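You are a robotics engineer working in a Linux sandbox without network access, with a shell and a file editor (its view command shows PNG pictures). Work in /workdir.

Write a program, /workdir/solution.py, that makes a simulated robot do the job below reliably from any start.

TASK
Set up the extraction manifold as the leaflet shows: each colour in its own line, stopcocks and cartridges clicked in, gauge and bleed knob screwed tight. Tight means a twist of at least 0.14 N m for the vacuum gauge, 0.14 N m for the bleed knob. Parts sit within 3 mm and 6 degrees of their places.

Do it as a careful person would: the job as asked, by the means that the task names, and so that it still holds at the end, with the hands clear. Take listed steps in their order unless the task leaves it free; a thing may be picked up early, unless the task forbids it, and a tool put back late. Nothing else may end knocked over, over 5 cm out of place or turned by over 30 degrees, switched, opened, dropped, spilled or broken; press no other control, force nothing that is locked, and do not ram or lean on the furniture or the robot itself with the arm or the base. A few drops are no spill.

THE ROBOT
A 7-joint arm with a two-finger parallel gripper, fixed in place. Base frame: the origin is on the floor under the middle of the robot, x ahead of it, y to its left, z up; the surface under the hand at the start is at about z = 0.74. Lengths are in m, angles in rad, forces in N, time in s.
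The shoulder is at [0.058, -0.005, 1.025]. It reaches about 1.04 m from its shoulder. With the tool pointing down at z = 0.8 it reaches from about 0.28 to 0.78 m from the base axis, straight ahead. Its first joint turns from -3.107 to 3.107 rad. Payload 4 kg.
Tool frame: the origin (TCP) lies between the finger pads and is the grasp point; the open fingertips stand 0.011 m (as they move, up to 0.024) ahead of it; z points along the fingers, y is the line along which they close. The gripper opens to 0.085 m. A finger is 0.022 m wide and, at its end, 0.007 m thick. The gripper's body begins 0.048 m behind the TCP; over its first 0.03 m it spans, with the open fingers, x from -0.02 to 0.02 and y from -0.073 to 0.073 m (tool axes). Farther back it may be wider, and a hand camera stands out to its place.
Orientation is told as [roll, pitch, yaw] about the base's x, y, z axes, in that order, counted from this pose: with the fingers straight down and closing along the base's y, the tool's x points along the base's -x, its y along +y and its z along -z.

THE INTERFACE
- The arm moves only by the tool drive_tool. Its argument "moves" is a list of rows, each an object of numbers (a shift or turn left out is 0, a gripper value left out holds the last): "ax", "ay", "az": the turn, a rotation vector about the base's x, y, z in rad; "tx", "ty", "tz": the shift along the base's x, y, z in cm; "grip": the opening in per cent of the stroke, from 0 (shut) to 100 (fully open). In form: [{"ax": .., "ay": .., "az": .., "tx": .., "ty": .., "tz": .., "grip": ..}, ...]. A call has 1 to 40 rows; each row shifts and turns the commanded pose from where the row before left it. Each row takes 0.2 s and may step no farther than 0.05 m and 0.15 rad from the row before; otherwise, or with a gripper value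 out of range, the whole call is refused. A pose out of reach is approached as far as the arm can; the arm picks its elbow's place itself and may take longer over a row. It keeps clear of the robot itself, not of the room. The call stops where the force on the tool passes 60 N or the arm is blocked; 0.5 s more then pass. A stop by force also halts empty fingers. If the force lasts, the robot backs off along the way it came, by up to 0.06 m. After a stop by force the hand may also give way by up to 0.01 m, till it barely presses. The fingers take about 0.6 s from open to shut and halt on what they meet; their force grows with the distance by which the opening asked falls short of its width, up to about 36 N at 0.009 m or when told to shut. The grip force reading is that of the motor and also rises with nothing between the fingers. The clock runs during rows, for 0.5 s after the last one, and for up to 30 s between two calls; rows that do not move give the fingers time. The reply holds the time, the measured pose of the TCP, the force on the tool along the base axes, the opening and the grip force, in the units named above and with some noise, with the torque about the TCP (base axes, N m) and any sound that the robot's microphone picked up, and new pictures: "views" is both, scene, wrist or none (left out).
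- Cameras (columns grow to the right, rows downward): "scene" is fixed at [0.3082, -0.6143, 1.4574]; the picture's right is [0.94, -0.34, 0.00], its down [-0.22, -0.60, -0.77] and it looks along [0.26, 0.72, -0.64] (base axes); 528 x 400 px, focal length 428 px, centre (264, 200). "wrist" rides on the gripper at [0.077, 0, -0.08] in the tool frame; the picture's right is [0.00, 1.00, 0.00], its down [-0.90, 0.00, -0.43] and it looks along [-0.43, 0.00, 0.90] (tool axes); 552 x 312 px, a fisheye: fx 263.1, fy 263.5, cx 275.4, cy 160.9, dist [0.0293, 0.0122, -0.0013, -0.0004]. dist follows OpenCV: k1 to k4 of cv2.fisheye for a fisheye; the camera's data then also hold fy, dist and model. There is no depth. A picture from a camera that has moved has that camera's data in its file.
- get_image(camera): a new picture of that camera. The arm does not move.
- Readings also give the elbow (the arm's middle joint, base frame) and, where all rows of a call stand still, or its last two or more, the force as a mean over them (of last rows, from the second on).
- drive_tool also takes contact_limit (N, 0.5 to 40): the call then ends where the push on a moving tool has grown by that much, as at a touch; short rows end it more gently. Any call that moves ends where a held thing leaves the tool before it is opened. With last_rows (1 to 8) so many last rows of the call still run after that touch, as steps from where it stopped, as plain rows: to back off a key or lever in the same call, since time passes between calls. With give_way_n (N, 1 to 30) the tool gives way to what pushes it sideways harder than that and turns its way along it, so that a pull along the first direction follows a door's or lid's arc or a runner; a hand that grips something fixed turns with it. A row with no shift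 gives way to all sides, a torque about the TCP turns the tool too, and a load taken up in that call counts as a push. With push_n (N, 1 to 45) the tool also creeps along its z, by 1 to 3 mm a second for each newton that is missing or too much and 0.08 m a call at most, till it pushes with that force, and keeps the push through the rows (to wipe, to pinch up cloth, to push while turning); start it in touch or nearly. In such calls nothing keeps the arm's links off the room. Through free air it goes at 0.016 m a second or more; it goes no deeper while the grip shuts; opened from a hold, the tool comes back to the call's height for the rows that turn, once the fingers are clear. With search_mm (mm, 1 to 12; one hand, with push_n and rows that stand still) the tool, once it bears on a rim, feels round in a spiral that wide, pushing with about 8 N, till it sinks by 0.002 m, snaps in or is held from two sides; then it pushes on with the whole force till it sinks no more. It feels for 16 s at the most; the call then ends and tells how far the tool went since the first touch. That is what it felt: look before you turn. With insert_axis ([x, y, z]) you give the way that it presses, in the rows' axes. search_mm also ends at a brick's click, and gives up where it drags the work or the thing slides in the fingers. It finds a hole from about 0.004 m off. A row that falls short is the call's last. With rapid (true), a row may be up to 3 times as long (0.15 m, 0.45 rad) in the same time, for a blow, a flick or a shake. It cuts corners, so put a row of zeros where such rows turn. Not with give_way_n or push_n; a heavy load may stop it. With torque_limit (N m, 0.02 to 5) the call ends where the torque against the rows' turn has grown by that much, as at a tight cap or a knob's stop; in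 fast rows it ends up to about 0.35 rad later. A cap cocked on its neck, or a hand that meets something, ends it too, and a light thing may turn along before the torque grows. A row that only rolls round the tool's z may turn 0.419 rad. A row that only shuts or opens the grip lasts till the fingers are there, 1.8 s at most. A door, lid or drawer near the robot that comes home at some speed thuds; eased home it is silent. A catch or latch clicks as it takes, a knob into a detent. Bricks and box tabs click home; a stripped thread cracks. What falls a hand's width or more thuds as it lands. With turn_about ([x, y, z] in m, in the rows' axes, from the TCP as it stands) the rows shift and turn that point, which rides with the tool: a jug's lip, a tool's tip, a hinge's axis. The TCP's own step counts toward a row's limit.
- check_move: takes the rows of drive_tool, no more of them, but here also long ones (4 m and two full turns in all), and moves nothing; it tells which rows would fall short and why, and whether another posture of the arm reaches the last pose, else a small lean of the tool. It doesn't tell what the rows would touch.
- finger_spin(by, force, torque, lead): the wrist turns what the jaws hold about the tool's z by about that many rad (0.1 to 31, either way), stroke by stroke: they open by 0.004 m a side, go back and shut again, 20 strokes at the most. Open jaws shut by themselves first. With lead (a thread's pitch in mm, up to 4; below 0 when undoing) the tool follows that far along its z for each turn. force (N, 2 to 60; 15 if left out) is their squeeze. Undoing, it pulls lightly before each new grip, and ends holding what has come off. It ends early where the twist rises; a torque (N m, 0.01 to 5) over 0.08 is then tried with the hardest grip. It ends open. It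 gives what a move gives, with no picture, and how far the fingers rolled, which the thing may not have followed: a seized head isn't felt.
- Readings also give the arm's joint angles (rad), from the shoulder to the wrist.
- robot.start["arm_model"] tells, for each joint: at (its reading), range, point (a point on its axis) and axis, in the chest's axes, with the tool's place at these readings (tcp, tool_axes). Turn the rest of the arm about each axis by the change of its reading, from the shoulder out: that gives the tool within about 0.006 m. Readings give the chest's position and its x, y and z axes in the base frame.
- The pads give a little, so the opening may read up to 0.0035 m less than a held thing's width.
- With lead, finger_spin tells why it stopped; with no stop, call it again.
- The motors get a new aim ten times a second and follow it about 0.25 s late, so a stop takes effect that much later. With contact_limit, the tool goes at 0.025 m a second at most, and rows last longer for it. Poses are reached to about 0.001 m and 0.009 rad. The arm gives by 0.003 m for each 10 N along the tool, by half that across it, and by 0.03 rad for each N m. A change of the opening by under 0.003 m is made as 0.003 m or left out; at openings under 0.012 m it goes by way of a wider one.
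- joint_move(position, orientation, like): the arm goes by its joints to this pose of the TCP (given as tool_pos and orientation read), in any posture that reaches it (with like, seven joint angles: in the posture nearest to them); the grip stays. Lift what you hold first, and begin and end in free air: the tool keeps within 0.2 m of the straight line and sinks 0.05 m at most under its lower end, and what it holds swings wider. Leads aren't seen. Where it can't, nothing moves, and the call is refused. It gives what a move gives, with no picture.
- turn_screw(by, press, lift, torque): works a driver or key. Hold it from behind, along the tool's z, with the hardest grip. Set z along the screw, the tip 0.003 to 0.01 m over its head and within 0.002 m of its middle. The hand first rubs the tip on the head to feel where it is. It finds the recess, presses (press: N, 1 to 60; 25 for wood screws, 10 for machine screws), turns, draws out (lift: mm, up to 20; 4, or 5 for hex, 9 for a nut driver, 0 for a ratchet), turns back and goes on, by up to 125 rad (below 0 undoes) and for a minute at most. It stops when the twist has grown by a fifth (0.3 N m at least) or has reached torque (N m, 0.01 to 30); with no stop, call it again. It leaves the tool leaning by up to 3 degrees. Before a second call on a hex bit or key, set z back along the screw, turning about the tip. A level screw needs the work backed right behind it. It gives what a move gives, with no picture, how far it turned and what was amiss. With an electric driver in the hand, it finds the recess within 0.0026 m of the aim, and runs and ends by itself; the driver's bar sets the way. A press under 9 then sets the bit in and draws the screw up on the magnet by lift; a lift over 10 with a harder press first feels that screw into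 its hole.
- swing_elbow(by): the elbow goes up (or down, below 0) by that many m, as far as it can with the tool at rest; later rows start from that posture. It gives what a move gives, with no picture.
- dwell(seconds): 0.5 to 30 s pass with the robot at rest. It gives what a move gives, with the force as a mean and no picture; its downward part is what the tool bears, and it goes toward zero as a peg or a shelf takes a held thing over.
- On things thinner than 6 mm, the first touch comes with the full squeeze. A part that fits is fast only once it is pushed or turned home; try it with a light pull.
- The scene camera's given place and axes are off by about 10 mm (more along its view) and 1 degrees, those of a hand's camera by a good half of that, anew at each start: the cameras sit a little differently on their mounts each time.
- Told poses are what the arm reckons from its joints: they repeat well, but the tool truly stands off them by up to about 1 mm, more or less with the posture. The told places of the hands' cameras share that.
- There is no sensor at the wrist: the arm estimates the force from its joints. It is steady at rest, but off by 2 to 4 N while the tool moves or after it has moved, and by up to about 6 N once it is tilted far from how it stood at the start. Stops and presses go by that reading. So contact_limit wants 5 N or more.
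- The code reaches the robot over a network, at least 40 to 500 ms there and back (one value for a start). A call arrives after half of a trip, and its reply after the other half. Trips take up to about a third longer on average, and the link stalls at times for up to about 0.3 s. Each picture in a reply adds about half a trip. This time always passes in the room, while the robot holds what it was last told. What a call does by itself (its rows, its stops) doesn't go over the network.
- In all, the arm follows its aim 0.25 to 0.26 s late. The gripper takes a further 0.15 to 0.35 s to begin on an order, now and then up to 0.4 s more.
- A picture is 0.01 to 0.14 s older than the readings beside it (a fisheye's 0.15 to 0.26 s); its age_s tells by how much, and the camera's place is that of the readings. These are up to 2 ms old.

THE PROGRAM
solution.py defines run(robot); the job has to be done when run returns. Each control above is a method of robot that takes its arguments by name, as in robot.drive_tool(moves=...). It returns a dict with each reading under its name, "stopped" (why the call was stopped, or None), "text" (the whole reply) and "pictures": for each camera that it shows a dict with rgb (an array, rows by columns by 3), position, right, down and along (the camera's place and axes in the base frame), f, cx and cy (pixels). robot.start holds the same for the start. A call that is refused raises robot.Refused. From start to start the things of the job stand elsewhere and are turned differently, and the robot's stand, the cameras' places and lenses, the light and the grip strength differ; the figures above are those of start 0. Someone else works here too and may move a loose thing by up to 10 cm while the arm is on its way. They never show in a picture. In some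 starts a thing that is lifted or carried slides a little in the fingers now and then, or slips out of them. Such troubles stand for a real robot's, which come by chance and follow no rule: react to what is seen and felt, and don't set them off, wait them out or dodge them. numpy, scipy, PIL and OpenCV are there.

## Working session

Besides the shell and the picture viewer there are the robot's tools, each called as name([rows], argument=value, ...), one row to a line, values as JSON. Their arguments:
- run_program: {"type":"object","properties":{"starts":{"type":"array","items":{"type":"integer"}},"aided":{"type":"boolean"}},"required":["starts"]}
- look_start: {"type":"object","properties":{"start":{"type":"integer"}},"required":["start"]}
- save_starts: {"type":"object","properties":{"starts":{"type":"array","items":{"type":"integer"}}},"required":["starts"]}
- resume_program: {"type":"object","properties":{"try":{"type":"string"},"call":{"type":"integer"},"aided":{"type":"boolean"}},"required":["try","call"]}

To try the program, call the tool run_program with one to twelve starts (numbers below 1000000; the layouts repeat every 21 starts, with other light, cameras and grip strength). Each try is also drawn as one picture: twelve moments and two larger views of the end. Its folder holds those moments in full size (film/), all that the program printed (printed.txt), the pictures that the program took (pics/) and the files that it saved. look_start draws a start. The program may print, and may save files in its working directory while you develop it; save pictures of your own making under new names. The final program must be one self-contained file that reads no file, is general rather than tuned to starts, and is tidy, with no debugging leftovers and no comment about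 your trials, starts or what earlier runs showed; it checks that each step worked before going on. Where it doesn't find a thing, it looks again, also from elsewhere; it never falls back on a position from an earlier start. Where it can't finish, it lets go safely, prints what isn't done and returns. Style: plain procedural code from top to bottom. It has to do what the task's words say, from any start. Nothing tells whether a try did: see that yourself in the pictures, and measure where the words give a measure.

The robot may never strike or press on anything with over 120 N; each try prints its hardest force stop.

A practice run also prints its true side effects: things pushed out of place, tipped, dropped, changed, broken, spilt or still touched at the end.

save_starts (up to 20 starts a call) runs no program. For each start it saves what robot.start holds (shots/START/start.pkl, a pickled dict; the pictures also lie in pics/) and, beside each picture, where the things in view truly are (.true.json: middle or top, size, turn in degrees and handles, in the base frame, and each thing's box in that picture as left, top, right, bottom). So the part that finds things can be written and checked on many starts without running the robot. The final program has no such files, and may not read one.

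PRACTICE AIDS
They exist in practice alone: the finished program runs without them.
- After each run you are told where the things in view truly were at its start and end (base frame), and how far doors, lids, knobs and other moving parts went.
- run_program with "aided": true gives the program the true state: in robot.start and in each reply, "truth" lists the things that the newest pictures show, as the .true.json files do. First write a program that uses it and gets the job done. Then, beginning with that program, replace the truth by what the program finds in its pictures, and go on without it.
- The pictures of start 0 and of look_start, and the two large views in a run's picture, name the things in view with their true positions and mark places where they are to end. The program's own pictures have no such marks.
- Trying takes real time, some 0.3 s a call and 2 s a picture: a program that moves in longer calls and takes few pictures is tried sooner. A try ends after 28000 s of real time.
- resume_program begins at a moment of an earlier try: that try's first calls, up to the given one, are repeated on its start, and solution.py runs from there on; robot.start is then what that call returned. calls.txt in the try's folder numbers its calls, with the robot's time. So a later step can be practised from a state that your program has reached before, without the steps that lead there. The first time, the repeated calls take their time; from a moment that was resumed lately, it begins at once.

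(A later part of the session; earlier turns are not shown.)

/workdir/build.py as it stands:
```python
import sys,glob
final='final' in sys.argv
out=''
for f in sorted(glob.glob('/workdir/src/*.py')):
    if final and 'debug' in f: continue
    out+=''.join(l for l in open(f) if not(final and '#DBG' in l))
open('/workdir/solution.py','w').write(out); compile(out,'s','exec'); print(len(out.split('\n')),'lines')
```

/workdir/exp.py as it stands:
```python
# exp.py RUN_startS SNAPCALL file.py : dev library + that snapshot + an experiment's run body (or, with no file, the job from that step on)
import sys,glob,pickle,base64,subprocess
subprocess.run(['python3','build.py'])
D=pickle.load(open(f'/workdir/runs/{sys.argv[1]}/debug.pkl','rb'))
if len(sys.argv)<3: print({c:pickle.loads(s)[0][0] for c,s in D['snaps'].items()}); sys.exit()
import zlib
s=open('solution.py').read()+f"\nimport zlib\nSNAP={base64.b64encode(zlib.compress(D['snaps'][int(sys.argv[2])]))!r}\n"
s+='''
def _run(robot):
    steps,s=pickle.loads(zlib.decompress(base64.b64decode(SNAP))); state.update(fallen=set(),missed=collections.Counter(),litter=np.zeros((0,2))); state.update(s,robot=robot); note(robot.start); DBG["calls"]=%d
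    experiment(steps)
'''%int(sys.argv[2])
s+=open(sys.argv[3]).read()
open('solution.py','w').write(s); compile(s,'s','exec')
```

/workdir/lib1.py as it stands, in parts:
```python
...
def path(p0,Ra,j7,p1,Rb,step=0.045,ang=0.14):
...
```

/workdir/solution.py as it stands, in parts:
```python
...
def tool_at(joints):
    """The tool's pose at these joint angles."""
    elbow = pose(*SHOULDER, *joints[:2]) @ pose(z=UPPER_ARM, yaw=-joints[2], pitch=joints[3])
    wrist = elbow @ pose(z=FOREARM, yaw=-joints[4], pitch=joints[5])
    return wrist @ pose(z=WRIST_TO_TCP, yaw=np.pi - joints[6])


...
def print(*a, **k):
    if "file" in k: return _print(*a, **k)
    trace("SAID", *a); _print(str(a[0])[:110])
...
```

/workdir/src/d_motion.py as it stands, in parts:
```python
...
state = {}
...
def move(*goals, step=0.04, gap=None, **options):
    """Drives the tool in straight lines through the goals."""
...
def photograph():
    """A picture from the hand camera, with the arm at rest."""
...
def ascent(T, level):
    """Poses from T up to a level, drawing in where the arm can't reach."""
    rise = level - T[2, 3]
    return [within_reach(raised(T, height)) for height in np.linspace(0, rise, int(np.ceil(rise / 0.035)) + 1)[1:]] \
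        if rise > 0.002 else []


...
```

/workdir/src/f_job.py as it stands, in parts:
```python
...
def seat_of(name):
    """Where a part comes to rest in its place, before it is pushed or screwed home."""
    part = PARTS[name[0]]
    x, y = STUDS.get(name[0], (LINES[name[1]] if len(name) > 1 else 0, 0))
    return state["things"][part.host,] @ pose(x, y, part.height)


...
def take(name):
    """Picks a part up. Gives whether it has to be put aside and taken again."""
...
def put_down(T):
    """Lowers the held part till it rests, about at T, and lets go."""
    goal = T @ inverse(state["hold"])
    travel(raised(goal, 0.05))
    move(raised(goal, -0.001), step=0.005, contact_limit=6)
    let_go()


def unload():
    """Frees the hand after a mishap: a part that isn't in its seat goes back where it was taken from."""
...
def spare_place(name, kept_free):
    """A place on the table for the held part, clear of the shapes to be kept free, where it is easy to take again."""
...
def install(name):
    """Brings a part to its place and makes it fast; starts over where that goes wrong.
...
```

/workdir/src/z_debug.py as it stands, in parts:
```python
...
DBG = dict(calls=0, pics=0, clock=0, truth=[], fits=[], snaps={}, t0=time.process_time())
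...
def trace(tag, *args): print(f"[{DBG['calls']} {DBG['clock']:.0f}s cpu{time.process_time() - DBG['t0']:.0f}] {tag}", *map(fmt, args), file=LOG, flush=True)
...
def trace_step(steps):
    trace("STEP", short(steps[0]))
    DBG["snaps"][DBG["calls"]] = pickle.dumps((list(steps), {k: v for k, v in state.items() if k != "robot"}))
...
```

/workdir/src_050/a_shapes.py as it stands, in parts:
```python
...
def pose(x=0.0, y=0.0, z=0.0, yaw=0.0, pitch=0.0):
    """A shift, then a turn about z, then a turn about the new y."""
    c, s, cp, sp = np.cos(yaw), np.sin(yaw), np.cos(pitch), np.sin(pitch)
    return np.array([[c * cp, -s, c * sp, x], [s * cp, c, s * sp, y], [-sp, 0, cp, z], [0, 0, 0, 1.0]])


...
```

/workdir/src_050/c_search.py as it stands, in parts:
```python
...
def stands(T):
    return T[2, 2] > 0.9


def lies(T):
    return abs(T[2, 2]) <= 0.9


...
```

```bash
cd /workdir && python3 build.py final >/dev/null && cp solution.py /tmp/lib.py && cat > t66.py <<'EOF'
import sys,re,glob; sys.path.insert(0,'/tmp')
from lib import *
np.set_printoptions(precision=2,suppress=True,linewidth=200)
for f in sorted(glob.glob('runs/0[4-6]*/log.txt')):
    for l in open(f):
        if 'REFUSED' in l:
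            a=[np.array(x.split(),float) for x in re.findall(r'\[([-0-9. ]+)\]',l.split('REFUSED')[1])][:4]
            P=np.array([tool_at(q)[:3,3] for q in np.linspace(a[1],a[3],41)])
            Z=np.array([tool_at(q)[2,2] for q in np.linspace(a[1],a[3],41)])
            d=P[-1]-P[0]; s=np.clip((P-P[0])@d/(d@d),0,1); off=np.linalg.norm(P-P[0]-s[:,None]*d,axis=1).max()
            print(f[5:19],a[1],a[3],'sink %.3f off %.3f'%(min(P[0,2],P[-1,2])-P[:,2].min(),off),'z',Z[[0,-1]],'%.2f'%Z.max())
EOF
python3 t66.py | uniq | awk '!s[$1 $2 $3 $4]++' | cut -c1-190
```

```text
040_start49/lo [-1.23  0.54 -0.    1.95 -0.93  1.05  2.37] [-1.08  0.54  0.    1.94 -0.98  1.01 -0.8 ] sink 0.000 off 0.001 z [-0.71 -0.71] -0.71
042_start1008/ [-0.9   0.46 -0.01  1.96 -1.02  1.23  2.37] [-0.05  0.24  0.    1.99 -0.8   0.72 -1.6 ] sink 0.014 off 0.018 z [-0.57 -0.82] -0.57
042_start1008/ [-0.98  0.26 -0.16  2.33  1.6  -0.55 -0.85] [0.78 0.91 0.   1.03 0.71 1.57 1.03] sink 0.006 off 0.223 z [-0.71 -0.71] -0.71
042_start1009/ [-0.38  0.49  0.09  1.54 -0.94  1.05  1.72] [-0.15  0.51  0.    1.5   0.87  1.16 -1.79] sink 0.090 off 0.117 z [-0.71 -0.7 ] -0.70
042_start1009/ [-0.9   0.57  0.01  2.02 -1.57  0.59  2.31] [-0.26  0.48  0.    1.95 -1.33  0.6  -1.13] sink 0.000 off 0.029 z [-0.71 -0.71] -0.71
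042_start1011/ [ 0.68 -0.09 -0.11  2.08  0.4   0.86 -1.02] [-0.28 -0.27  0.    2.22 -0.18  0.77  0.38] sink 0.007 off 0.014 z [-0.9 -0.9] -0.90
042_start1012/ [-0.24  0.39  0.1   2.   -1.77 -0.38  1.31] [-0.15  0.82  0.    1.15 -0.77  1.39 -1.17] sink 0.000 off 0.158 z [-0.71 -0.72] -0.63
042_start1016/ [ 0.6  -0.18 -0.03  2.15  0.35  0.83 -0.83] [-0.53 -0.22  0.    2.19 -0.31  0.8   0.7 ] sink 0.010 off 0.014 z [-0.9 -0.9] -0.90
042_start1016/ [-0.9   0.42  0.03  1.94  1.89 -0.62 -1.24] [0.63 0.47 0.   1.85 1.24 0.56 1.33] sink 0.000 off 0.122 z [-0.71 -0.7 ] -0.69
042_start1016/ [-0.87  0.35  0.1   1.85  2.05 -0.75 -1.41] [-0.11  0.79  0.    1.05 -0.75  1.52 -1.24] sink 0.076 off 0.205 z [-0.7  -0.72] -0.47
042_start1017/ [ 0.62 -0.17 -0.03  2.15  0.36  0.83 -0.85] [-0.52 -0.22  0.    2.19 -0.3   0.8   0.69] sink 0.011 off 0.014 z [-0.9 -0.9] -0.90
042_start1017/ [ 0.61 -0.17 -0.03  2.15  0.35  0.83 -0.84] [-0.52 -0.22  0.    2.19 -0.3   0.8   0.69] sink 0.011 off 0.014 z [-0.9 -0.9] -0.90
042_start1017/ [ 0.6  -0.17 -0.04  2.15  0.35  0.83 -0.84] [-0.52 -0.22  0.    2.19 -0.3   0.8   0.69] sink 0.011 off 0.014 z [-0.9 -0.9] -0.90
042_start1019/ [ 0.67 -0.15 -0.03  2.13  0.37  0.84 -0.9 ] [-0.45 -0.24  0.    2.2  -0.27  0.79  0.6 ] sink 0.010 off 0.014 z [-0.9 -0.9] -0.90
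042_start1020/ [ 0.58 -0.19 -0.02  2.16  0.33  0.82 -0.78] [-0.57 -0.21  0.    2.18 -0.33  0.81  0.75] sink 0.011 off 0.014 z [-0.9 -0.9] -0.90
042_start1020/ [-0.16  0.25 -0.05  2.   -2.02 -0.7   1.37] [0.78 0.31 0.   1.91 1.05 0.82 1.32] sink 0.055 off 0.158 z [-0.71 -0.7 ] -0.52
042_start1020/ [-0.34  0.45  0.03  1.9  -1.87 -0.52  1.33] [-0.15  0.7   0.    1.4  -0.74  1.39 -0.99] sink 0.000 off 0.201 z [-0.71 -0.72] -0.64
042_start1020/ [ 0.57 -0.19 -0.03  2.16  0.34  0.82 -0.78] [-0.57 -0.21  0.    2.18 -0.33  0.81  0.75] sink 0.011 off 0.014 z [-0.9 -0.9] -0.90
042_start1022/ [-1.15  0.33  0.1   1.87  2.05 -0.75 -1.42] [-0.22  0.79  0.    1.05 -0.68  1.71 -1.02] sink 0.085 off 0.198 z [-0.7  -0.71] -0.49
042_start1024/ [-0.83  0.12 -0.1   2.17  1.96 -0.48 -1.48] [-0.38  0.72  0.    1.19 -0.69  1.61 -1.03] sink 0.078 off 0.216 z [-0.71 -0.71] -0.59
042_start1025/ [-1.14  0.34  0.12  1.86  2.06 -0.77 -1.42] [-0.64  0.78  0.    1.07 -0.68  1.69 -1.03] sink 0.084 off 0.227 z [-0.71 -0.71] -0.49
042_start1026/ [ 0.46  0.41 -0.03  2.    1.09  0.1  -1.18] [ 0.03  0.6   0.    1.63 -0.92  0.86  1.82] sink 0.055 off 0.102 z [-0.77 -0.76] -0.76
042_start1026/ [-0.58  1.13  0.06  0.75  0.7   1.52 -1.96] [0.33 0.54 0.   1.85 1.38 0.49 1.24] sink 0.000 off 0.134 z [-0.71 -0.71] -0.63
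042_start1026/ [-1.24  1.12 -0.05  0.53 -0.68  1.8   1.93] [-0.37  0.71  0.    1.38 -0.88  1.16 -1.23] sink 0.000 off 0.079 z [-0.71 -0.71] -0.69
042_start1026/ [-0.94  0.83 -0.06  0.97 -0.43  1.97  2.46] [-0.47  0.77  0.    1.06 -0.76  1.56 -1.21] sink 0.003 off 0.019 z [-0.71 -0.7 ] -0.70
049_start1017/ [ 0.6  -0.17 -0.03  2.15  0.35  0.83 -0.83] [-0.53 -0.22  0.    2.19 -0.31  0.8   0.7 ] sink 0.011 off 0.014 z [-0.9 -0.9] -0.90
049_start2012/ [-0.23  0.15 -0.04  1.84 -0.11  0.72  0.26] [-0.36 -0.26  0.    2.21 -0.22  0.78  0.49] sink 0.000 off 0.011 z [-0.9 -0.9] -0.90
049_start2012/ [-0.62  0.51 -0.04  1.77 -1.93 -0.54  1.45] [-0.63  0.84  0.    1.12 -0.67  1.61 -0.96] sink 0.000 off 0.217 z [-0.7  -0.71] -0.55
049_start2021/ [ 0.66 -0.15 -0.03  2.14  0.37  0.84 -0.89] [-0.47 -0.24  0.    2.2  -0.28  0.79  0.63] sink 0.009 off 0.014 z [-0.9 -0.9] -0.90
049_start2021/ [ 0.65 -0.15 -0.03  2.14  0.37  0.84 -0.89] [-0.47 -0.24  0.    2.2  -0.28  0.79  0.63] sink 0.009 off 0.013 z [-0.9 -0.9] -0.90
049_start2021/ [ 0.63 -0.15 -0.04  2.14  0.36  0.83 -0.87] [-0.47 -0.24  0.    2.2  -0.28  0.79  0.63] sink 0.009 off 0.014 z [-0.9 -0.9] -0.90
049_start2021/ [ 0.64 -0.15 -0.04  2.14  0.37  0.83 -0.89] [-0.47 -0.24  0.    2.2  -0.28  0.79  0.63] sink 0.010 off 0.014 z [-0.9 -0.9] -0.90
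049_start2032/ [-0.84  0.12 -0.12  2.17  1.94 -0.47 -1.47] [-0.38  0.72  0.    1.18 -0.68  1.62 -1.03] sink 0.077 off 0.215 z [-0.7  -0.72] -0.59
049_start2044/ [-1.05  0.4   0.04  2.06  2.18 -1.29 -0.66] [-0.15  0.69  0.    1.22 -0.61  1.39 -1.23] sink 0.062 off 0.374 z [-0.57 -0.82] -0.51
049_start2047/ [-0.3   0.76  0.04  1.18 -0.51  1.4  -1.11] [-0.32  1.06  0.    0.57  0.4   1.83  0.93] sink 0.024 off 0.026 z [-0.88 -0.87] -0.87
049_start2064/ [ 0.29  0.43 -0.03  1.93 -1.87 -0.6   1.24] [-0.03  0.86  0.    1.07 -0.68  1.61 -0.99] sink 0.000 off 0.188 z [-0.71 -0.71] -0.59
049_start2091/ [ 0.64 -0.15 -0.04  2.14  0.37  0.84 -0.88] [-0.47 -0.24  0.    2.2  -0.28  0.79  0.63] sink 0.009 off 0.013 z [-0.9 -0.9] -0.90
049_start2091/ [ 0.07  0.71  0.03  1.17  0.77  1.41 -1.85] [-0.94  0.36  0.    1.79 -1.01  0.72  1.61] sink 0.086 off 0.107 z [-0.71 -0.71] -0.71
049_start2091/ [-0.17  0.25 -0.05  2.   -2.02 -0.71  1.37] [0.79 0.33 0.   1.89 1.03 0.86 1.31] sink 0.059 off 0.163 z [-0.7  -0.71] -0.52
049_start2095/ [-0.84  0.12 -0.11  2.17  1.95 -0.47 -1.48] [-0.38  0.73  0.    1.17 -0.68  1.63 -1.03] sink 0.077 off 0.215 z [-0.71 -0.72] -0.59
049_start2102/ [ 0.59 -0.18 -0.04  2.15  0.34  0.82 -0.81] [-0.53 -0.22  0.    2.19 -0.31  0.8   0.7 ] sink 0.009 off 0.014 z [-0.9 -0.9] -0.90
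049_start2102/ [ 0.6  -0.17 -0.04  2.15  0.35  0.83 -0.83] [-0.53 -0.22  0.    2.19 -0.31  0.8   0.7 ] sink 0.011 off 0.014 z [-0.9 -0.9] -0.90
049_start2102/ [-0.5   0.28 -0.11  1.99  2.02 -0.32 -1.7 ] [-0.11  0.76  0.    1.13 -0.76  1.45 -1.23] sink 0.077 off 0.163 z [-0.71 -0.72] -0.59
049_start2102/ [-1.09  0.36  0.08  1.93  1.97 -0.69 -1.31] [-0.18  0.43  0.    1.81 -1.07  0.77 -1.33] sink 0.052 off 0.127 z [-0.71 -0.71] -0.53
049_start2118/ [-1.36  1.16 -0.01  0.68 -0.69  1.68  2.07] [-0.2   0.56  0.    1.8  -1.27  0.58 -1.26] sink 0.000 off 0.141 z [-0.7  -0.71] -0.65
049_start2118/ [-1.11  0.69  0.06  1.75 -1.4   0.62  2.04] [-0.47  0.87  0.    1.14 -0.74  1.45 -1.06] sink 0.000 off 0.079 z [-0.71 -0.71] -0.65
050_start2014/ [ 0.58  0.62  0.25  1.77  0.46  1.54 -2.58] [-0.06  0.87  0.    0.96 -0.55  1.6  -1.07] sink 0.055 off 0.071 z [-0.57 -0.82] -0.57
050_start2014/ [-0.99  0.33  0.1   1.88  2.05 -0.75 -1.41] [-0.23  0.77  0.    1.1  -0.73  1.59 -1.12] sink 0.082 off 0.202 z [-0.71 -0.71] -0.49
050_start2021/ [ 0.63 -0.16 -0.04  2.14  0.36  0.83 -0.88] [-0.47 -0.24  0.    2.2  -0.28  0.79  0.63] sink 0.010 off 0.014 z [-0.9 -0.9] -0.90
050_start2021/ [-1.02  0.5   0.01  2.2  -1.26  0.84  2.52] [-0.38  0.43  0.    2.03 -1.37  0.59 -1.08] sink 0.000 off 0.019 z [-0.7  -0.72] -0.70
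050_start2030/ [-1.15  0.32  0.1   1.89  2.05 -0.76 -1.41] [-0.23  0.79  0.    1.06 -0.69  1.7  -1.02] sink 0.086 off 0.202 z [-0.71 -0.7 ] -0.49
050_start2030/ [-1.2   0.34  0.12  1.86  2.06 -0.79 -1.39] [-0.35  0.58  0.    1.46 -0.77  1.39 -1.1 ] sink 0.082 off 0.165 z [-0.71 -0.71] -0.50
050_start2039/ [ 0.65 -0.16 -0.03  2.14  0.37  0.84 -0.88] [-0.48 -0.23  0.    2.2  -0.29  0.8   0.64] sink 0.009 off 0.013 z [-0.9 -0.9] -0.90
050_start2050/ [-1.18  0.59 -0.02  1.98 -1.    0.97  2.42] [-0.29  0.44  0.    2.03 -1.2   0.8  -0.96] sink 0.000 off 0.039 z [-0.71 -0.71] -0.71
050_start2088/ [ 0.63 -0.15 -0.04  2.14  0.36  0.83 -0.87] [-0.47 -0.24  0.    2.2  -0.28  0.79  0.63] sink 0.009 off 0.014 z [-0.9 -0.9] -0.90
050_start2098/ [ 0.57  0.61  0.25  1.77  0.46  1.54 -2.59] [-0.07  0.85  0.    0.98 -0.55  1.58 -1.08] sink 0.057 off 0.071 z [-0.58 -0.82] -0.58
050_start2102/ [ 0.6  -0.18 -0.03  2.15  0.35  0.82 -0.83] [-0.53 -0.22  0.    2.19 -0.31  0.8   0.7 ] sink 0.009 off 0.014 z [-0.9 -0.9] -0.90
050_start2102/ [-1.1   0.37  0.07  1.91  1.99 -0.7  -1.32] [-0.18  0.43  0.    1.83 -1.09  0.75 -1.33] sink 0.051 off 0.129 z [-0.71 -0.71] -0.53
050_start2116/ [-0.83  0.12 -0.1   2.17  1.97 -0.48 -1.5 ] [-0.39  0.69  0.    1.24 -0.69  1.57 -1.05] sink 0.076 off 0.212 z [-0.71 -0.72] -0.59
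050_start2123/ [ 0.63 -0.16 -0.04  2.14  0.36  0.83 -0.87] [-0.48 -0.23  0.    2.2  -0.29  0.8   0.64] sink 0.009 off 0.013 z [-0.9 -0.9] -0.90
052_start3004/ [-0.39  0.48  0.06  1.54 -0.92  1.04  1.71] [-0.16  0.48  0.    1.54  0.87  1.15 -1.8 ] sink 0.090 off 0.114 z [-0.71 -0.71] -0.71
052_start3004/ [ 0.43  0.29  0.13  2.08  0.29  1.13 -2.58] [-0.16  0.37  0.    1.95 -0.5   1.04  2.22] sink 0.018 off 0.036 z [-0.9 -0.9] -0.90
052_start3004/ [-0.9   0.35  0.04  1.95  1.97 -0.68 -1.32] [-0.31  0.43  0.    1.82 -1.09  0.79 -1.29] sink 0.056 off 0.122 z [-0.71 -0.7 ] -0.55
052_start3004/ [-0.87  0.31  0.07  1.91  2.06 -0.72 -1.43] [-0.28  0.76  0.    1.11 -0.75  1.53 -1.18] sink 0.077 off 0.214 z [-0.71 -0.71] -0.50
052_start3012/ [ 0.58 -0.18 -0.02  2.16  0.33  0.82 -0.79] [-0.56 -0.21  0.    2.18 -0.32  0.81  0.74] sink 0.010 off 0.014 z [-0.91 -0.9 ] -0.90
053_start3012/ [-0.02  0.12 -0.06  2.17 -2.08 -0.87  1.2 ] [-0.22  0.68  0.    1.24 -0.75  1.53 -1.12] sink 0.000 off 0.185 z [-0.71 -0.7 ] -0.52
059_start3012/ [ 0.02  0.11 -0.02  2.17 -2.08 -0.86  1.19] [-0.22  0.67  0.    1.24 -0.74  1.52 -1.13] sink 0.000 off 0.182 z [-0.71 -0.71] -0.52
059_start3012/ [-0.96  0.24 -0.85  2.32 -0.12 -0.27 -1.05] [-0.08  0.39  0.01  1.71 -1.    0.5  -0.54] sink 0.015 off 0.035 z [-0.59 -0.67] -0.59
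059_start3012/ [-1.02  0.32 -0.97  2.25 -0.23 -0.21 -0.95] [-0.03  0.31  0.02  1.85 -1.08  0.2  -0.36] sink 0.011 off 0.028 z [-0.6  -0.62] -0.60
059_start3012/ [-0.99  0.36 -0.98  2.18 -0.25 -0.11 -0.96] [-0.05  0.34  0.02  1.8  -1.05  0.3  -0.42] sink 0.013 off 0.028 z [-0.63 -0.64] -0.63
060_start3012/ [-0.01  0.12 -0.06  2.17 -2.08 -0.87  1.2 ] [-0.22  0.68  0.    1.23 -0.75  1.53 -1.12] sink 0.000 off 0.182 z [-0.71 -0.7 ] -0.52
060_start3012/ [-0.97  0.25 -0.86  2.31 -0.12 -0.27 -1.03] [-0.08  0.4   0.02  1.7  -1.01  0.51 -0.52] sink 0.018 off 0.037 z [-0.59 -0.67] -0.59
060_start3012/ [-0.96  0.3  -0.9   2.24 -0.12 -0.2  -1.06] [-0.03  0.31  0.02  1.84 -1.09  0.21 -0.34] sink 0.008 off 0.027 z [-0.6  -0.62] -0.60
060_start3012/ [-0.98  0.36 -0.96  2.17 -0.11 -0.12 -1.08] [-0.05  0.34  0.02  1.8  -1.06  0.31 -0.4 ] sink 0.017 off 0.030 z [-0.62 -0.64] -0.62
```

```bash
cd /workdir && python3 exp.py 052_start3004; cat runs/051_start3004/printed.txt; wc -l runs/051_start3004/calls.txt; ls runs/051_start3004/ runs/051_start3004/film; sed -n 975,1000p runs/051_start3004/calls.txt | tr '\n' ';'
```

```text
1975 lines
{57: ('chamber',), 133: ('carrier',), 161: ('tube', 0), 190: ('tube', 1), 221: ('tube', 2), 250: ('tube', 3), 279: ('lid',), 316: ('bleed knob',), 345: ('gauge',), 390: ('stopcock', 0), 451: ('stopcock', 1), 561: ('stopcock', 2), 624: ('stopcock', 3), 690: ('cartridge', 0), 713: ('cartridge', 1), 737: ('cartridge', 2), 761: ('cartridge', 3), 785: ('cup', 0), 810: ('cup', 1), 840: ('cup', 2), 865: ('cup', 3)}
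Stopped at: cup of the green line: there is no room to take hold of it. Not done: cup of the green line, cup of the blue line.
1160 runs/051_start3004/calls.txt
runs/051_start3004/:
calls.txt
film
film.png
pics
printed.txt
solution.py

runs/051_start3004/film:
00_0s.png
01_49s.png
02_175s.png
03_253s.png
04_426s.png
05_660s.png
06_1046s.png
07_1393s.png
08_1716s.png
09_2024s.png
10_2501s.png
11_3068s.png
975 2618.0 s drive_tool;976 2618.7 s drive_tool;977 2620.3 s drive_tool;978 2621.4 s drive_tool;979 2622.8 s drive_tool;980 2625.4 s drive_tool;981 2628.0 s joint_move;982 2628.8 s drive_tool;983 2630.1 s drive_tool;984 2632.3 s joint_move;985 2633.5 s drive_tool;986 2634.2 s drive_tool;987 2635.5 s drive_tool;988 2642.3 s joint_move;989 2643.1 s drive_tool;990 2645.8 s joint_move;991 2646.6 s drive_tool;992 2651.3 s joint_move;993 2652.1 s drive_tool;994 2657.0 s joint_move;995 2657.7 s drive_tool;996 2663.5 s joint_move;997 2664.4 s drive_tool;998 2665.2 s drive_tool;999 2666.2 s drive_tool;1000 2676.2 s joint_move;
```

```bash
cd /workdir && cat > x1.py <<'EOF'
def experiment(steps):
    name=steps[0]
    state["fallen"].add(name)
    state["things"][name]=seat_of(name)
    trace("at",state["tool"][:3,3],state["joints"],state["gap"])
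    for name in steps:
        trace_step([name]); install(name)
    move(*ascent(state["tool"], max(state["tool"][2, 3] + 0.03, 1.15)))
EOF
python3 exp.py 052_start3004 840 x1.py
```

```text
1975 lines
```

resume_program(try="051_start3004", call=986, aided=true)

```text
start 3004: the program ran to its end; ended at 2959 s after 155 calls; force stops 0; side effects: none; picture: runs/061_start3004/film.png
truly, at the start (base frame, m): glass vacuum chamber middle [0.625, 0.134, 0.794], turned 93.0 degrees; tube carrier middle [0.423, 0.336, 0.783], turned 97.0 degrees; chamber lid middle [0.414, 0.141, 0.76], turned 16.0 degrees; collection tube middle [0.671, 0.412, 0.784], turned -79.0 degrees; sample cup middle [0.43, -0.087, 0.764], turned 36.0 degrees; collection tube middle [0.653, 0.502, 0.784], turned -79.0 degrees; sample cup middle [0.516, -0.172, 0.764], turned 167.0 degrees; collection tube middle [0.68, 0.367, 0.784], turned -79.0 degrees; sample cup middle [0.638, -0.277, 0.764], turned -160.0 degrees; collection tube middle [0.662, 0.457, 0.784], turned -79.0 degrees; sample cup middle [0.598, -0.373, 0.764], turned 24.0 degrees; stopcock middle [0.659, -0.029, 0.746], turned 47.0 degrees; sorbent cartridge middle [0.633, 0.358, 0.779], turned -79.0 degrees; stopcock middle [0.534, -0.096, 0.746], turned 26.0 degrees; sorbent cartridge middle [0.624, 0.403, 0.779], turned -79.0 degrees; stopcock middle [0.439, -0.002, 0.746], turned -59.0 degrees
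truly, at the end (base frame, m): glass vacuum chamber middle [0.623, 0.144, 0.794], turned 91.0 degrees; tube carrier middle [0.633, 0.112, 0.794], turned 91.0 degrees; chamber lid middle [0.414, 0.146, 0.76], turned 14.0 degrees; collection tube middle [0.635, 0.04, 0.797], turned 140.0 degrees; sample cup middle [0.43, -0.087, 0.764], turned 36.0 degrees; sample cup middle [0.629, 0.062, 0.84], turned 149.0 degrees; collection tube middle [0.632, 0.144, 0.797], turned 171.0 degrees; sample cup middle [0.651, 0.064, 0.815], turned -117.0 degrees; collection tube middle [0.632, 0.184, 0.797], turned -56.0 degrees; sample cup middle [0.411, 0.263, 0.754], turned 82.0 degrees; sorbent cartridge middle [0.614, 0.04, 0.814], turned -149.0 degrees; sorbent cartridge middle [0.662, 0.04, 0.814], turned -120.0 degrees; stopcock middle [0.438, 0.086, 0.746], turned -107.0 degrees; stopcock middle [0.578, 0.044, 0.746], turned 9.0 degrees; sorbent cartridge middle [0.659, 0.168, 0.795], turned -179.0 degrees; vacuum gauge middle [0.349, 0.388, 0.754], turned -157.0 degrees
ile "solution.py", line 1746, in install
    raise Stuck(f"{called(name)}: {reason}")
<run_path>.Stuck: cup of
```

```bash
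cd /workdir && cut -c1-200 runs/061_start3004/log.txt | head -70
```

```text
[840 2602s cpu0] at [ 0.59 -0.34  0.83] [-0.38  0.83  0.07  1.41  0.43  0.72 -1.27] 0.033
[840 2602s cpu0] STEP cup2
[846 2615s cpu1]   confirm #0 cup2 0.23 d -6.0,20.0,-81.7 r -12.8,89.2,-142.0 T:none
[854 2632s cpu4]   seek #1 cup2 0.41 d -9.1,47.5,-97.6 r 1.5,0.2,-91.1 at 0.624 0.191 0.847 0 T:none
[861 2650s cpu5]   confirm #2 cup2 0.36 d 2.7,4.1,-0.1 r -1.9,0.5,-0.0 T:0.2,-3.0,24.3 tilt17
[861 2650s cpu6]   confirm #3 cup2 0.37 d -2.0,-25.4,25.9 r -69.1,68.7,70.0 T:none
[861 2650s cpu7] grip ('cup', 2) (306, True)
[865 2657s cpu7]   recheck #4 cup2 0.20 d 1.0,0.4,-0.8 r -0.0,-0.0,-0.1 T:none
[869 2662s cpu7]   grasp cup2 gap 0.0291 force 21.500 off [-0.64  0.48 -0.41]
[869 2662s cpu8]    WAY OUT [0.02 0.   0.  ]
[883 2698s cpu11]   confirm #5 cup2 0.18 d -4.2,-0.1,-0.0 r 0.0,0.0,-1.0 T:none
[890 2714s cpu13]   seek #6 cup2 0.38 d -40.4,27.6,-35.1 r 0.5,-2.1,93.6 at 0.421 0.247 0.755 -118 lying T:0.3,-3.4,0.2 tilt65
[895 2728s cpu14]   confirm #7 cup2 0.46 d -1.5,1.8,0.1 r 0.2,-0.1,3.5 T:0.1,-2.3,0.2 tilt65
[895 2728s cpu14]   confirm #8 cup2 0.65 d -0.5,-2.4,-10.8 r -23.9,11.7,-3.0 T:-0.4,-2.0,0.2 tilt65
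[895 2728s cpu14] grip ('cup', 2) (2, True)
[898 2732s cpu14]   recheck #9 cup2 0.57 d 0.5,-0.5,-0.1 r -0.0,0.0,-0.0 T:0.1,-2.5,0.1 tilt65
[901 2736s cpu14]    SHORT [40.52 21.98 78.22] [40.54 21.95 77.62] [ 0.  0. -1.] [ 0.55  0.64 -0.01  1.97  0.02  0.53  0.51] [ 0.57  0.65  0.    1.98 -0.    0.51  0.52] "0.276, 0.127, 1.363]\njoints a
[901 2736s cpu14] TROUBLE ('cup', 2) the arm stopped short (stopped in row 5: the force on the tool changed by as much as was asked; the commanded pose now lies on the row's line, as far along as the 
[907 2753s cpu15]   confirm #10 cup2 0.60 d -0.0,0.3,0.2 r 0.6,-0.3,0.2 T:0.1,-2.3,0.2 tilt65
[907 2753s cpu15]   confirm #11 cup2 0.65 d -0.5,-0.0,-0.2 r -0.6,0.3,-0.2 T:-0.3,-2.2,0.2 tilt65
[907 2753s cpu15] grip ('cup', 2) (3, True)
[910 2766s cpu15]   recheck #12 cup2 0.75 d -0.7,0.9,0.2 r 0.0,-0.0,-0.0 T:-1.1,-1.3,0.4 tilt65
[913 2770s cpu15]    SHORT [40.41 21.96 78.2 ] [40.32 21.88 76.67] [ 0.  0. -1.] [ 0.6   0.64  0.05  1.98 -0.06  0.53 -2.56] [ 0.57  0.67  0.    1.99 -0.    0.48 -2.62] "9, 0.1371, 1.363]\njoints allo
[913 2770s cpu15] TROUBLE ('cup', 2) the arm stopped short (stopped in row 4: the force on the tool changed by as much as was asked; the commanded pose now lies on the row's line, as far along as the 
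[919 2786s cpu16]   confirm #13 cup2 0.44 d 1.0,1.2,10.3 r 22.9,-11.3,2.9 T:-0.1,-2.7,0.2 tilt65
[919 2786s cpu16]   confirm #14 cup2 0.67 d -0.4,-2.3,-10.3 r -22.8,11.3,-2.7 T:-0.4,-2.4,0.2 tilt65
[919 2786s cpu16] grip ('cup', 2) (94, True)
[922 2795s cpu17]   recheck #15 cup2 0.63 d -0.2,0.4,0.0 r -0.0,0.0,-0.0 T:-0.6,-2.0,0.2 tilt65
[925 2798s cpu17]    SHORT [40.71 22.6  77.79] [40.75 22.53 76.41] [ 0.  0. -1.] [ 0.6   0.65  0.03  1.96 -0.03  0.53 -1.03] [ 0.58  0.68  0.    1.97 -0.    0.49 -1.06] " 0.14, 1.3592]\njoints allow a
[925 2798s cpu17] TROUBLE ('cup', 2) the arm stopped short (stopped in row 6: the force on the tool changed by as much as was asked; the commanded pose now lies on the row's line, as far along as the 
[931 2810s cpu17]   confirm #16 cup2 0.61 d 0.7,-0.0,0.2 r 0.6,-0.3,-0.1 T:-0.0,-2.1,0.2 tilt65
[931 2810s cpu17]   confirm #17 cup2 0.76 d -0.5,-0.1,-0.3 r -0.6,0.3,-0.0 T:-0.4,-2.1,0.2 tilt65
[931 2810s cpu18] grip ('cup', 2) (34, True)
[934 2816s cpu18]   recheck #18 cup2 0.61 d 0.6,0.7,-0.6 r 0.0,0.0,-0.0 T:0.2,-1.4,-0.4 tilt65
[937 2819s cpu18]    SHORT [40.85 22.55 77.81] [40.83 22.59 76.41] [ 0.  0. -1.] [ 0.55  0.65 -0.04  1.96  0.05  0.52  2.04] [ 0.58  0.69  0.    1.96 -0.    0.49  2.08] "[0.2811, 0.1279, 1.3589]\njoin
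[937 2819s cpu18] TROUBLE ('cup', 2) the arm stopped short (stopped in row 5: the force on the tool changed by as much as was asked; the commanded pose now lies on the row's line, as far along as the 
[943 2840s cpu18]   confirm #19 cup2 0.67 d 0.2,-0.6,0.1 r 0.2,-0.1,-0.2 T:0.3,-2.0,0.2 tilt65
[943 2840s cpu18]   confirm #20 cup2 0.72 d -0.6,-0.1,-0.1 r -0.1,0.1,0.1 T:-0.3,-2.0,0.2 tilt65
[943 2840s cpu19] grip ('cup', 2) (4, True)
[946 2845s cpu19]   recheck #21 cup2 0.53 d 0.3,-0.2,0.0 r -0.0,-0.0,-0.0 T:0.0,-2.3,0.2 tilt65
[949 2849s cpu19]    SHORT [40.94 22.69 77.91] [40.9  22.67 76.7 ] [ 0.  0. -1.] [ 0.56  0.65 -0.02  1.95  0.03  0.53  0.48] [ 0.58  0.68  0.    1.96 -0.    0.5   0.51] "2801, 0.1312, 1.359]\njoints a
[949 2849s cpu19] TROUBLE ('cup', 2) the arm stopped short (stopped in row 5: the force on the tool changed by as much as was asked; the commanded pose now lies on the row's line, as far along as the 
[957 2866s cpu19]   confirm #22 cup2 0.49 d -0.2,2.5,10.4 r 22.9,-11.5,2.8 T:-0.2,-2.3,0.2 tilt65
[957 2866s cpu20]   confirm #23 cup2 0.72 d -0.2,-2.5,-10.4 r -22.9,11.5,-3.0 T:-0.4,-2.1,0.2 tilt65
[957 2866s cpu20] grip ('cup', 2) (96, True)
[960 2876s cpu20]   recheck #24 cup2 0.68 d -0.2,0.0,-0.2 r 0.0,-0.0,-0.0 T:-0.7,-2.1,0.0 tilt65
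[963 2879s cpu20]    SHORT [41.1  22.42 77.77] [41.05 22.35 76.41] [ 0.  0. -1.] [ 0.58  0.66  0.01  1.95 -0.01  0.54 -1.05] [ 0.57  0.69  0.    1.96 -0.    0.49 -1.06] "79, 0.1359, 1.358]\njoints all
[963 2879s cpu20] TROUBLE ('cup', 2) the arm stopped short (stopped in row 5: the force on the tool changed by as much as was asked; the commanded pose now lies on the row's line, as far along as the 
[969 2891s cpu20]   confirm #25 cup2 0.61 d 0.7,-0.0,0.3 r 0.6,-0.3,0.2 T:-0.0,-2.3,0.2 tilt65
[969 2891s cpu21]   confirm #26 cup2 0.70 d -0.4,-0.0,-0.3 r -0.6,0.3,-0.1 T:-0.4,-2.2,0.2 tilt65
[969 2891s cpu21] grip ('cup', 2) (95, True)
[972 2900s cpu21]   recheck #27 cup2 0.68 d -0.4,0.1,-0.1 r 0.0,0.0,-0.0 T:-0.8,-2.0,0.1 tilt65
[975 2903s cpu21]    SHORT [40.48 22.75 77.77] [40.42 22.69 76.41] [ 0.  0. -1.] [ 0.59  0.65  0.01  1.96 -0.01  0.53 -1.06] [ 0.58  0.68  0.    1.97 -0.    0.49 -1.07] ".2748, 0.1382, 1.3588]\njoints
[975 2903s cpu21] TROUBLE ('cup', 2) the arm stopped short (stopped in row 5: the force on the tool changed by as much as was asked; the commanded pose now lies on the row's line, as far along as the 
[981 2915s cpu21]   confirm #28 cup2 0.65 d 0.6,0.2,0.2 r 0.4,-0.2,0.6 T:-0.0,-2.0,0.2 tilt65
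[981 2915s cpu22]   confirm #29 cup2 0.70 d -0.3,-0.1,-0.1 r -0.3,0.2,-0.4 T:-0.4,-2.0,0.2 tilt65
[981 2915s cpu22] grip ('cup', 2) (64, True)
[984 2929s cpu22]   recheck #30 cup2 0.75 d -0.5,0.8,0.3 r -0.0,0.0,-0.0 T:-0.9,-1.2,0.5 tilt65
[988 2934s cpu22]   grasp cup2 gap 0.0285 force 18.100 off [-0.26  0.16  0.37]
[995 2959s cpu23] CRASH Traceback (most recent call last):
  File "solution.py", line 1971, in run
    try: _run(robot)
         ~~~~^^^^^^^
  File "solution.py", line 1981, in _run
    experiment(steps)
    ~~~~~~~~~~^^^^^^^
  File "solution.py", line 1988, in experiment
    trace_step([name]); install(name)
                        ~~~~~~~^^^^^^
  File "solution.py", line 1746, in install
```

```bash
cd /workdir && cat > x1.py <<'EOF'
def experiment(steps):
    global grips
    real = grips
    def truth():
        photograph(); return [(np.round(t["centre"],3).tolist(),t["tilt"],t["yaw"]) for t in DBG["truth"] if "cup" in t["name"]]
    for name, wanted in zip([("cup",i) for i in range(4)], [(0,15),(30,45),(60,75),(0,30)]):
        grips = lambda kind,T: [g for g in real(kind,T) if not stands(T) or abs(-g.tool[2,2]-0.707)<0.01]
        take(name)
        cands=[state["tool"] @ pose(pitch=s*np.pi/2) for s in (-1,1)]
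        tool=min(cands,key=lambda T:T[2,2])
        state["rest"]=tool@state["hold"]
        put_down(spare_place(name, []))
        for w in wanted:
            state["fallen"].add(name)
            def some(kind,T):
                L=list(real(kind,T))
                if not lies(T): return L
                return [g for g in L if abs(np.degrees(np.arccos(min(abs(g.tool[:3,1]@T[:3,2]),1)))-w)<5] or L
            grips=some
            try:
                trace("PINCH",name,w)
                a=take(name)
                trace("held",state["gap"],truth())
                grips=real
                put_down(spare_place(name, []))
                trace("down",state["things"][name][:3,3],truth())
            except Stuck as t:
                trace("TROUBLE",t); unload()
        grips=real
    move(*ascent(state["tool"], max(state["tool"][2, 3] + 0.03, 1.15)))
EOF
python3 exp.py 052_start3012 57 x1.py
```

```text
1975 lines
```

resume_program(try="052_start3012", call=57, aided=true)

```text
start 3012: the program ran to its end; ended at 285 s after 15 calls; force stops 0; side effects: spe cup is still touched; picture: runs/062_start3012/film.png
truly, at the start (base frame, m): glass vacuum chamber middle [0.6, 0.111, 0.794], turned -86.0 degrees; tube carrier middle [0.461, 0.4, 0.783], turned 119.0 degrees; chamber lid middle [0.363, 0.16, 0.76], turned 83.0 degrees; collection tube middle [0.7, 0.367, 0.784], turned -74.0 degrees; sample cup middle [0.472, 0.211, 0.764], turned -10.0 degrees; collection tube middle [0.675, 0.456, 0.784], turned -74.0 degrees; sample cup middle [0.466, 0.029, 0.764], turned 34.0 degrees; collection tube middle [0.712, 0.323, 0.784], turned -74.0 degrees; sample cup middle [0.654, -0.189, 0.764], turned -175.0 degrees; collection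 tube middle [0.687, 0.412, 0.784], turned -74.0 degrees; sample cup middle [0.415, -0.15, 0.764], turned -173.0 degrees; stopcock middle [0.416, -0.067, 0.746], turned 155.0 degrees; sorbent cartridge middle [0.666, 0.31, 0.779], turned -74.0 degrees; stopcock middle [0.486, -0.052, 0.746], turned 76.0 degrees; sorbent cartridge middle [0.654, 0.354, 0.779], turned -74.0 degrees; stopcock middle [0.656, -0.259, 0.746], turned 91.0 degrees
truly, at the end (base frame, m): glass vacuum chamber middle [0.6, 0.111, 0.794], turned -86.0 degrees; tube carrier middle [0.461, 0.4, 0.783], turned 119.0 degrees; chamber lid middle [0.363, 0.16, 0.76], turned 83.0 degrees; collection tube middle [0.7, 0.367, 0.784], turned -74.0 degrees; sample cup middle [0.472, 0.212, 0.813], turned -10.0 degrees; collection tube middle [0.675, 0.456, 0.784], turned -74.0 degrees; sample cup middle [0.466, 0.029, 0.764], turned 34.0 degrees; collection tube middle [0.712, 0.323, 0.784], turned -74.0 degrees; sample cup middle [0.654, -0.189, 0.764], turned -175.0 degrees; collection tube middle [0.687, 0.412, 0.784], turned -74.0 degrees; sample cup middle [0.415, -0.15, 0.764], turned -173.0 degrees; stopcock middle [0.416, -0.067, 0.746], turned 155.0 degrees; sorbent cartridge middle [0.666, 0.31, 0.779], turned -74.0 degrees; stopcock middle [0.486, -0.052, 0.746], turned 76.0 degrees; sorbent cartridge middle [0.654, 0.354, 0.779], turned -74.0 degrees; stopcock middle [0.656, -0.259, 0.746], turned 91.0 degrees
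(spare_place(name, []))
             ~~~~~~~~~~~^^^^^^^^^^
  File "solution.py", line 1450, in spare_place
```

```bash
cd /workdir && cut -c1-200 runs/062_start3012/log.txt | grep -v recheck | head -90
```

```text
[62 258s cpu0]   confirm #0 cup0 0.80 d 0.1,0.6,0.0 r 0.0,0.0,0.0 T:0.4,-0.1,0.0
[62 258s cpu0]   confirm #1 cup0 0.85 d 0.1,-0.1,0.0 r 0.0,0.0,0.0 T:0.5,-0.3,0.0
[62 258s cpu0] grip ('cup', 0) (10, False)
[71 283s cpu0]   grasp cup0 gap 0.0285 force 19.700 off [0.37 0.08 0.41]
[72 285s cpu0] CRASH Traceback (most recent call last):
  File "solution.py", line 1971, in run
    try: _run(robot)
         ~~~~^^^^^^^
  File "solution.py", line 1981, in _run
    experiment(steps)
    ~~~~~~~~~~^^^^^^^
  File "solution.py", line 1993, in experiment
    put_down(spare_place(name, []))
             ~~~~~~~~~~~^^^^^^^^^^
  File "solution.py", line 1450, in spare_place
    onward = 0 if stands(T) else max(ease(next(grips(name[0], T)).tool, 0.06), -3)
                                          ~~~~^^^^^^^^^^^^^^^^^^^
TypeError: 'list' object is not an iterator

[72 285s cpu0] SAID (spare_place(name, []))
             ~~~~~~~~~~~^^^^^^^^^^
  File "solution.py", line 1450, in spare_place
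    onward = 0 if stands(T) else max(ease(next(grips(name[0], T)).tool, 0.06), -3)
                                          ~~~~^^^^^^^^^^^^^^^^^^^
TypeError: 'list' object is not an iterator

[72 285s cpu0] END pics 3
```

```bash
cd /workdir && sed -i 's/grips = lambda kind,T: \[\(.*\)\]$/grips = lambda kind,T: iter([\1])/; s/grips=some/grips=lambda kind,T: iter(some(kind,T))/' x1.py && python3 exp.py 052_start3012 57 x1.py
```

```text
1975 lines
```

resume_program(try="052_start3012", call=57, aided=true)

```text
start 3012: the program ran to its end; ended at 988 s after 275 calls; force stops 0; side effects: none; picture: runs/063_start3012/film.png
truly, at the start (base frame, m): glass vacuum chamber middle [0.6, 0.111, 0.794], turned -86.0 degrees; tube carrier middle [0.461, 0.4, 0.783], turned 119.0 degrees; chamber lid middle [0.363, 0.16, 0.76], turned 83.0 degrees; collection tube middle [0.7, 0.367, 0.784], turned -74.0 degrees; sample cup middle [0.472, 0.211, 0.764], turned -10.0 degrees; collection tube middle [0.675, 0.456, 0.784], turned -74.0 degrees; sample cup middle [0.466, 0.029, 0.764], turned 34.0 degrees; collection tube middle [0.712, 0.323, 0.784], turned -74.0 degrees; sample cup middle [0.654, -0.189, 0.764], turned -175.0 degrees; collection tube middle [0.687, 0.412, 0.784], turned -74.0 degrees; sample cup middle [0.415, -0.15, 0.764], turned -173.0 degrees; stopcock middle [0.416, -0.067, 0.746], turned 155.0 degrees; sorbent cartridge middle [0.666, 0.31, 0.779], turned -74.0 degrees; stopcock middle [0.486, -0.052, 0.746], turned 76.0 degrees; sorbent cartridge middle [0.654, 0.354, 0.779], turned -74.0 degrees; stopcock middle [0.656, -0.259, 0.746], turned 91.0 degrees
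truly, at the end (base frame, m): glass vacuum chamber middle [0.6, 0.111, 0.794], turned -86.0 degrees; tube carrier middle [0.461, 0.4, 0.783], turned 119.0 degrees; chamber lid middle [0.363, 0.16, 0.76], turned 83.0 degrees; collection tube middle [0.7, 0.367, 0.784], turned -74.0 degrees; sample cup middle [0.345, 0.333, 0.754], turned -104.0 degrees; collection tube middle [0.675, 0.456, 0.784], turned -74.0 degrees; sample cup middle [0.346, -0.178, 0.755], turned -26.0 degrees; collection tube middle [0.712, 0.323, 0.784], turned -74.0 degrees; sample cup middle [0.496, -0.357, 0.754], turned 84.0 degrees; collection tube middle [0.687, 0.412, 0.784], turned -74.0 degrees; sample cup middle [0.465, -0.177, 0.754], turned -54.0 degrees; stopcock middle [0.416, -0.067, 0.746], turned 155.0 degrees; sorbent cartridge middle [0.666, 0.31, 0.779], turned -74.0 degrees; stopcock middle [0.486, -0.052, 0.746], turned 76.0 degrees; sorbent cartridge middle [0.654, 0.354, 0.779], turned -74.0 degrees; stopcock middle [0.656, -0.259, 0.746], turned 91.0 degrees
```

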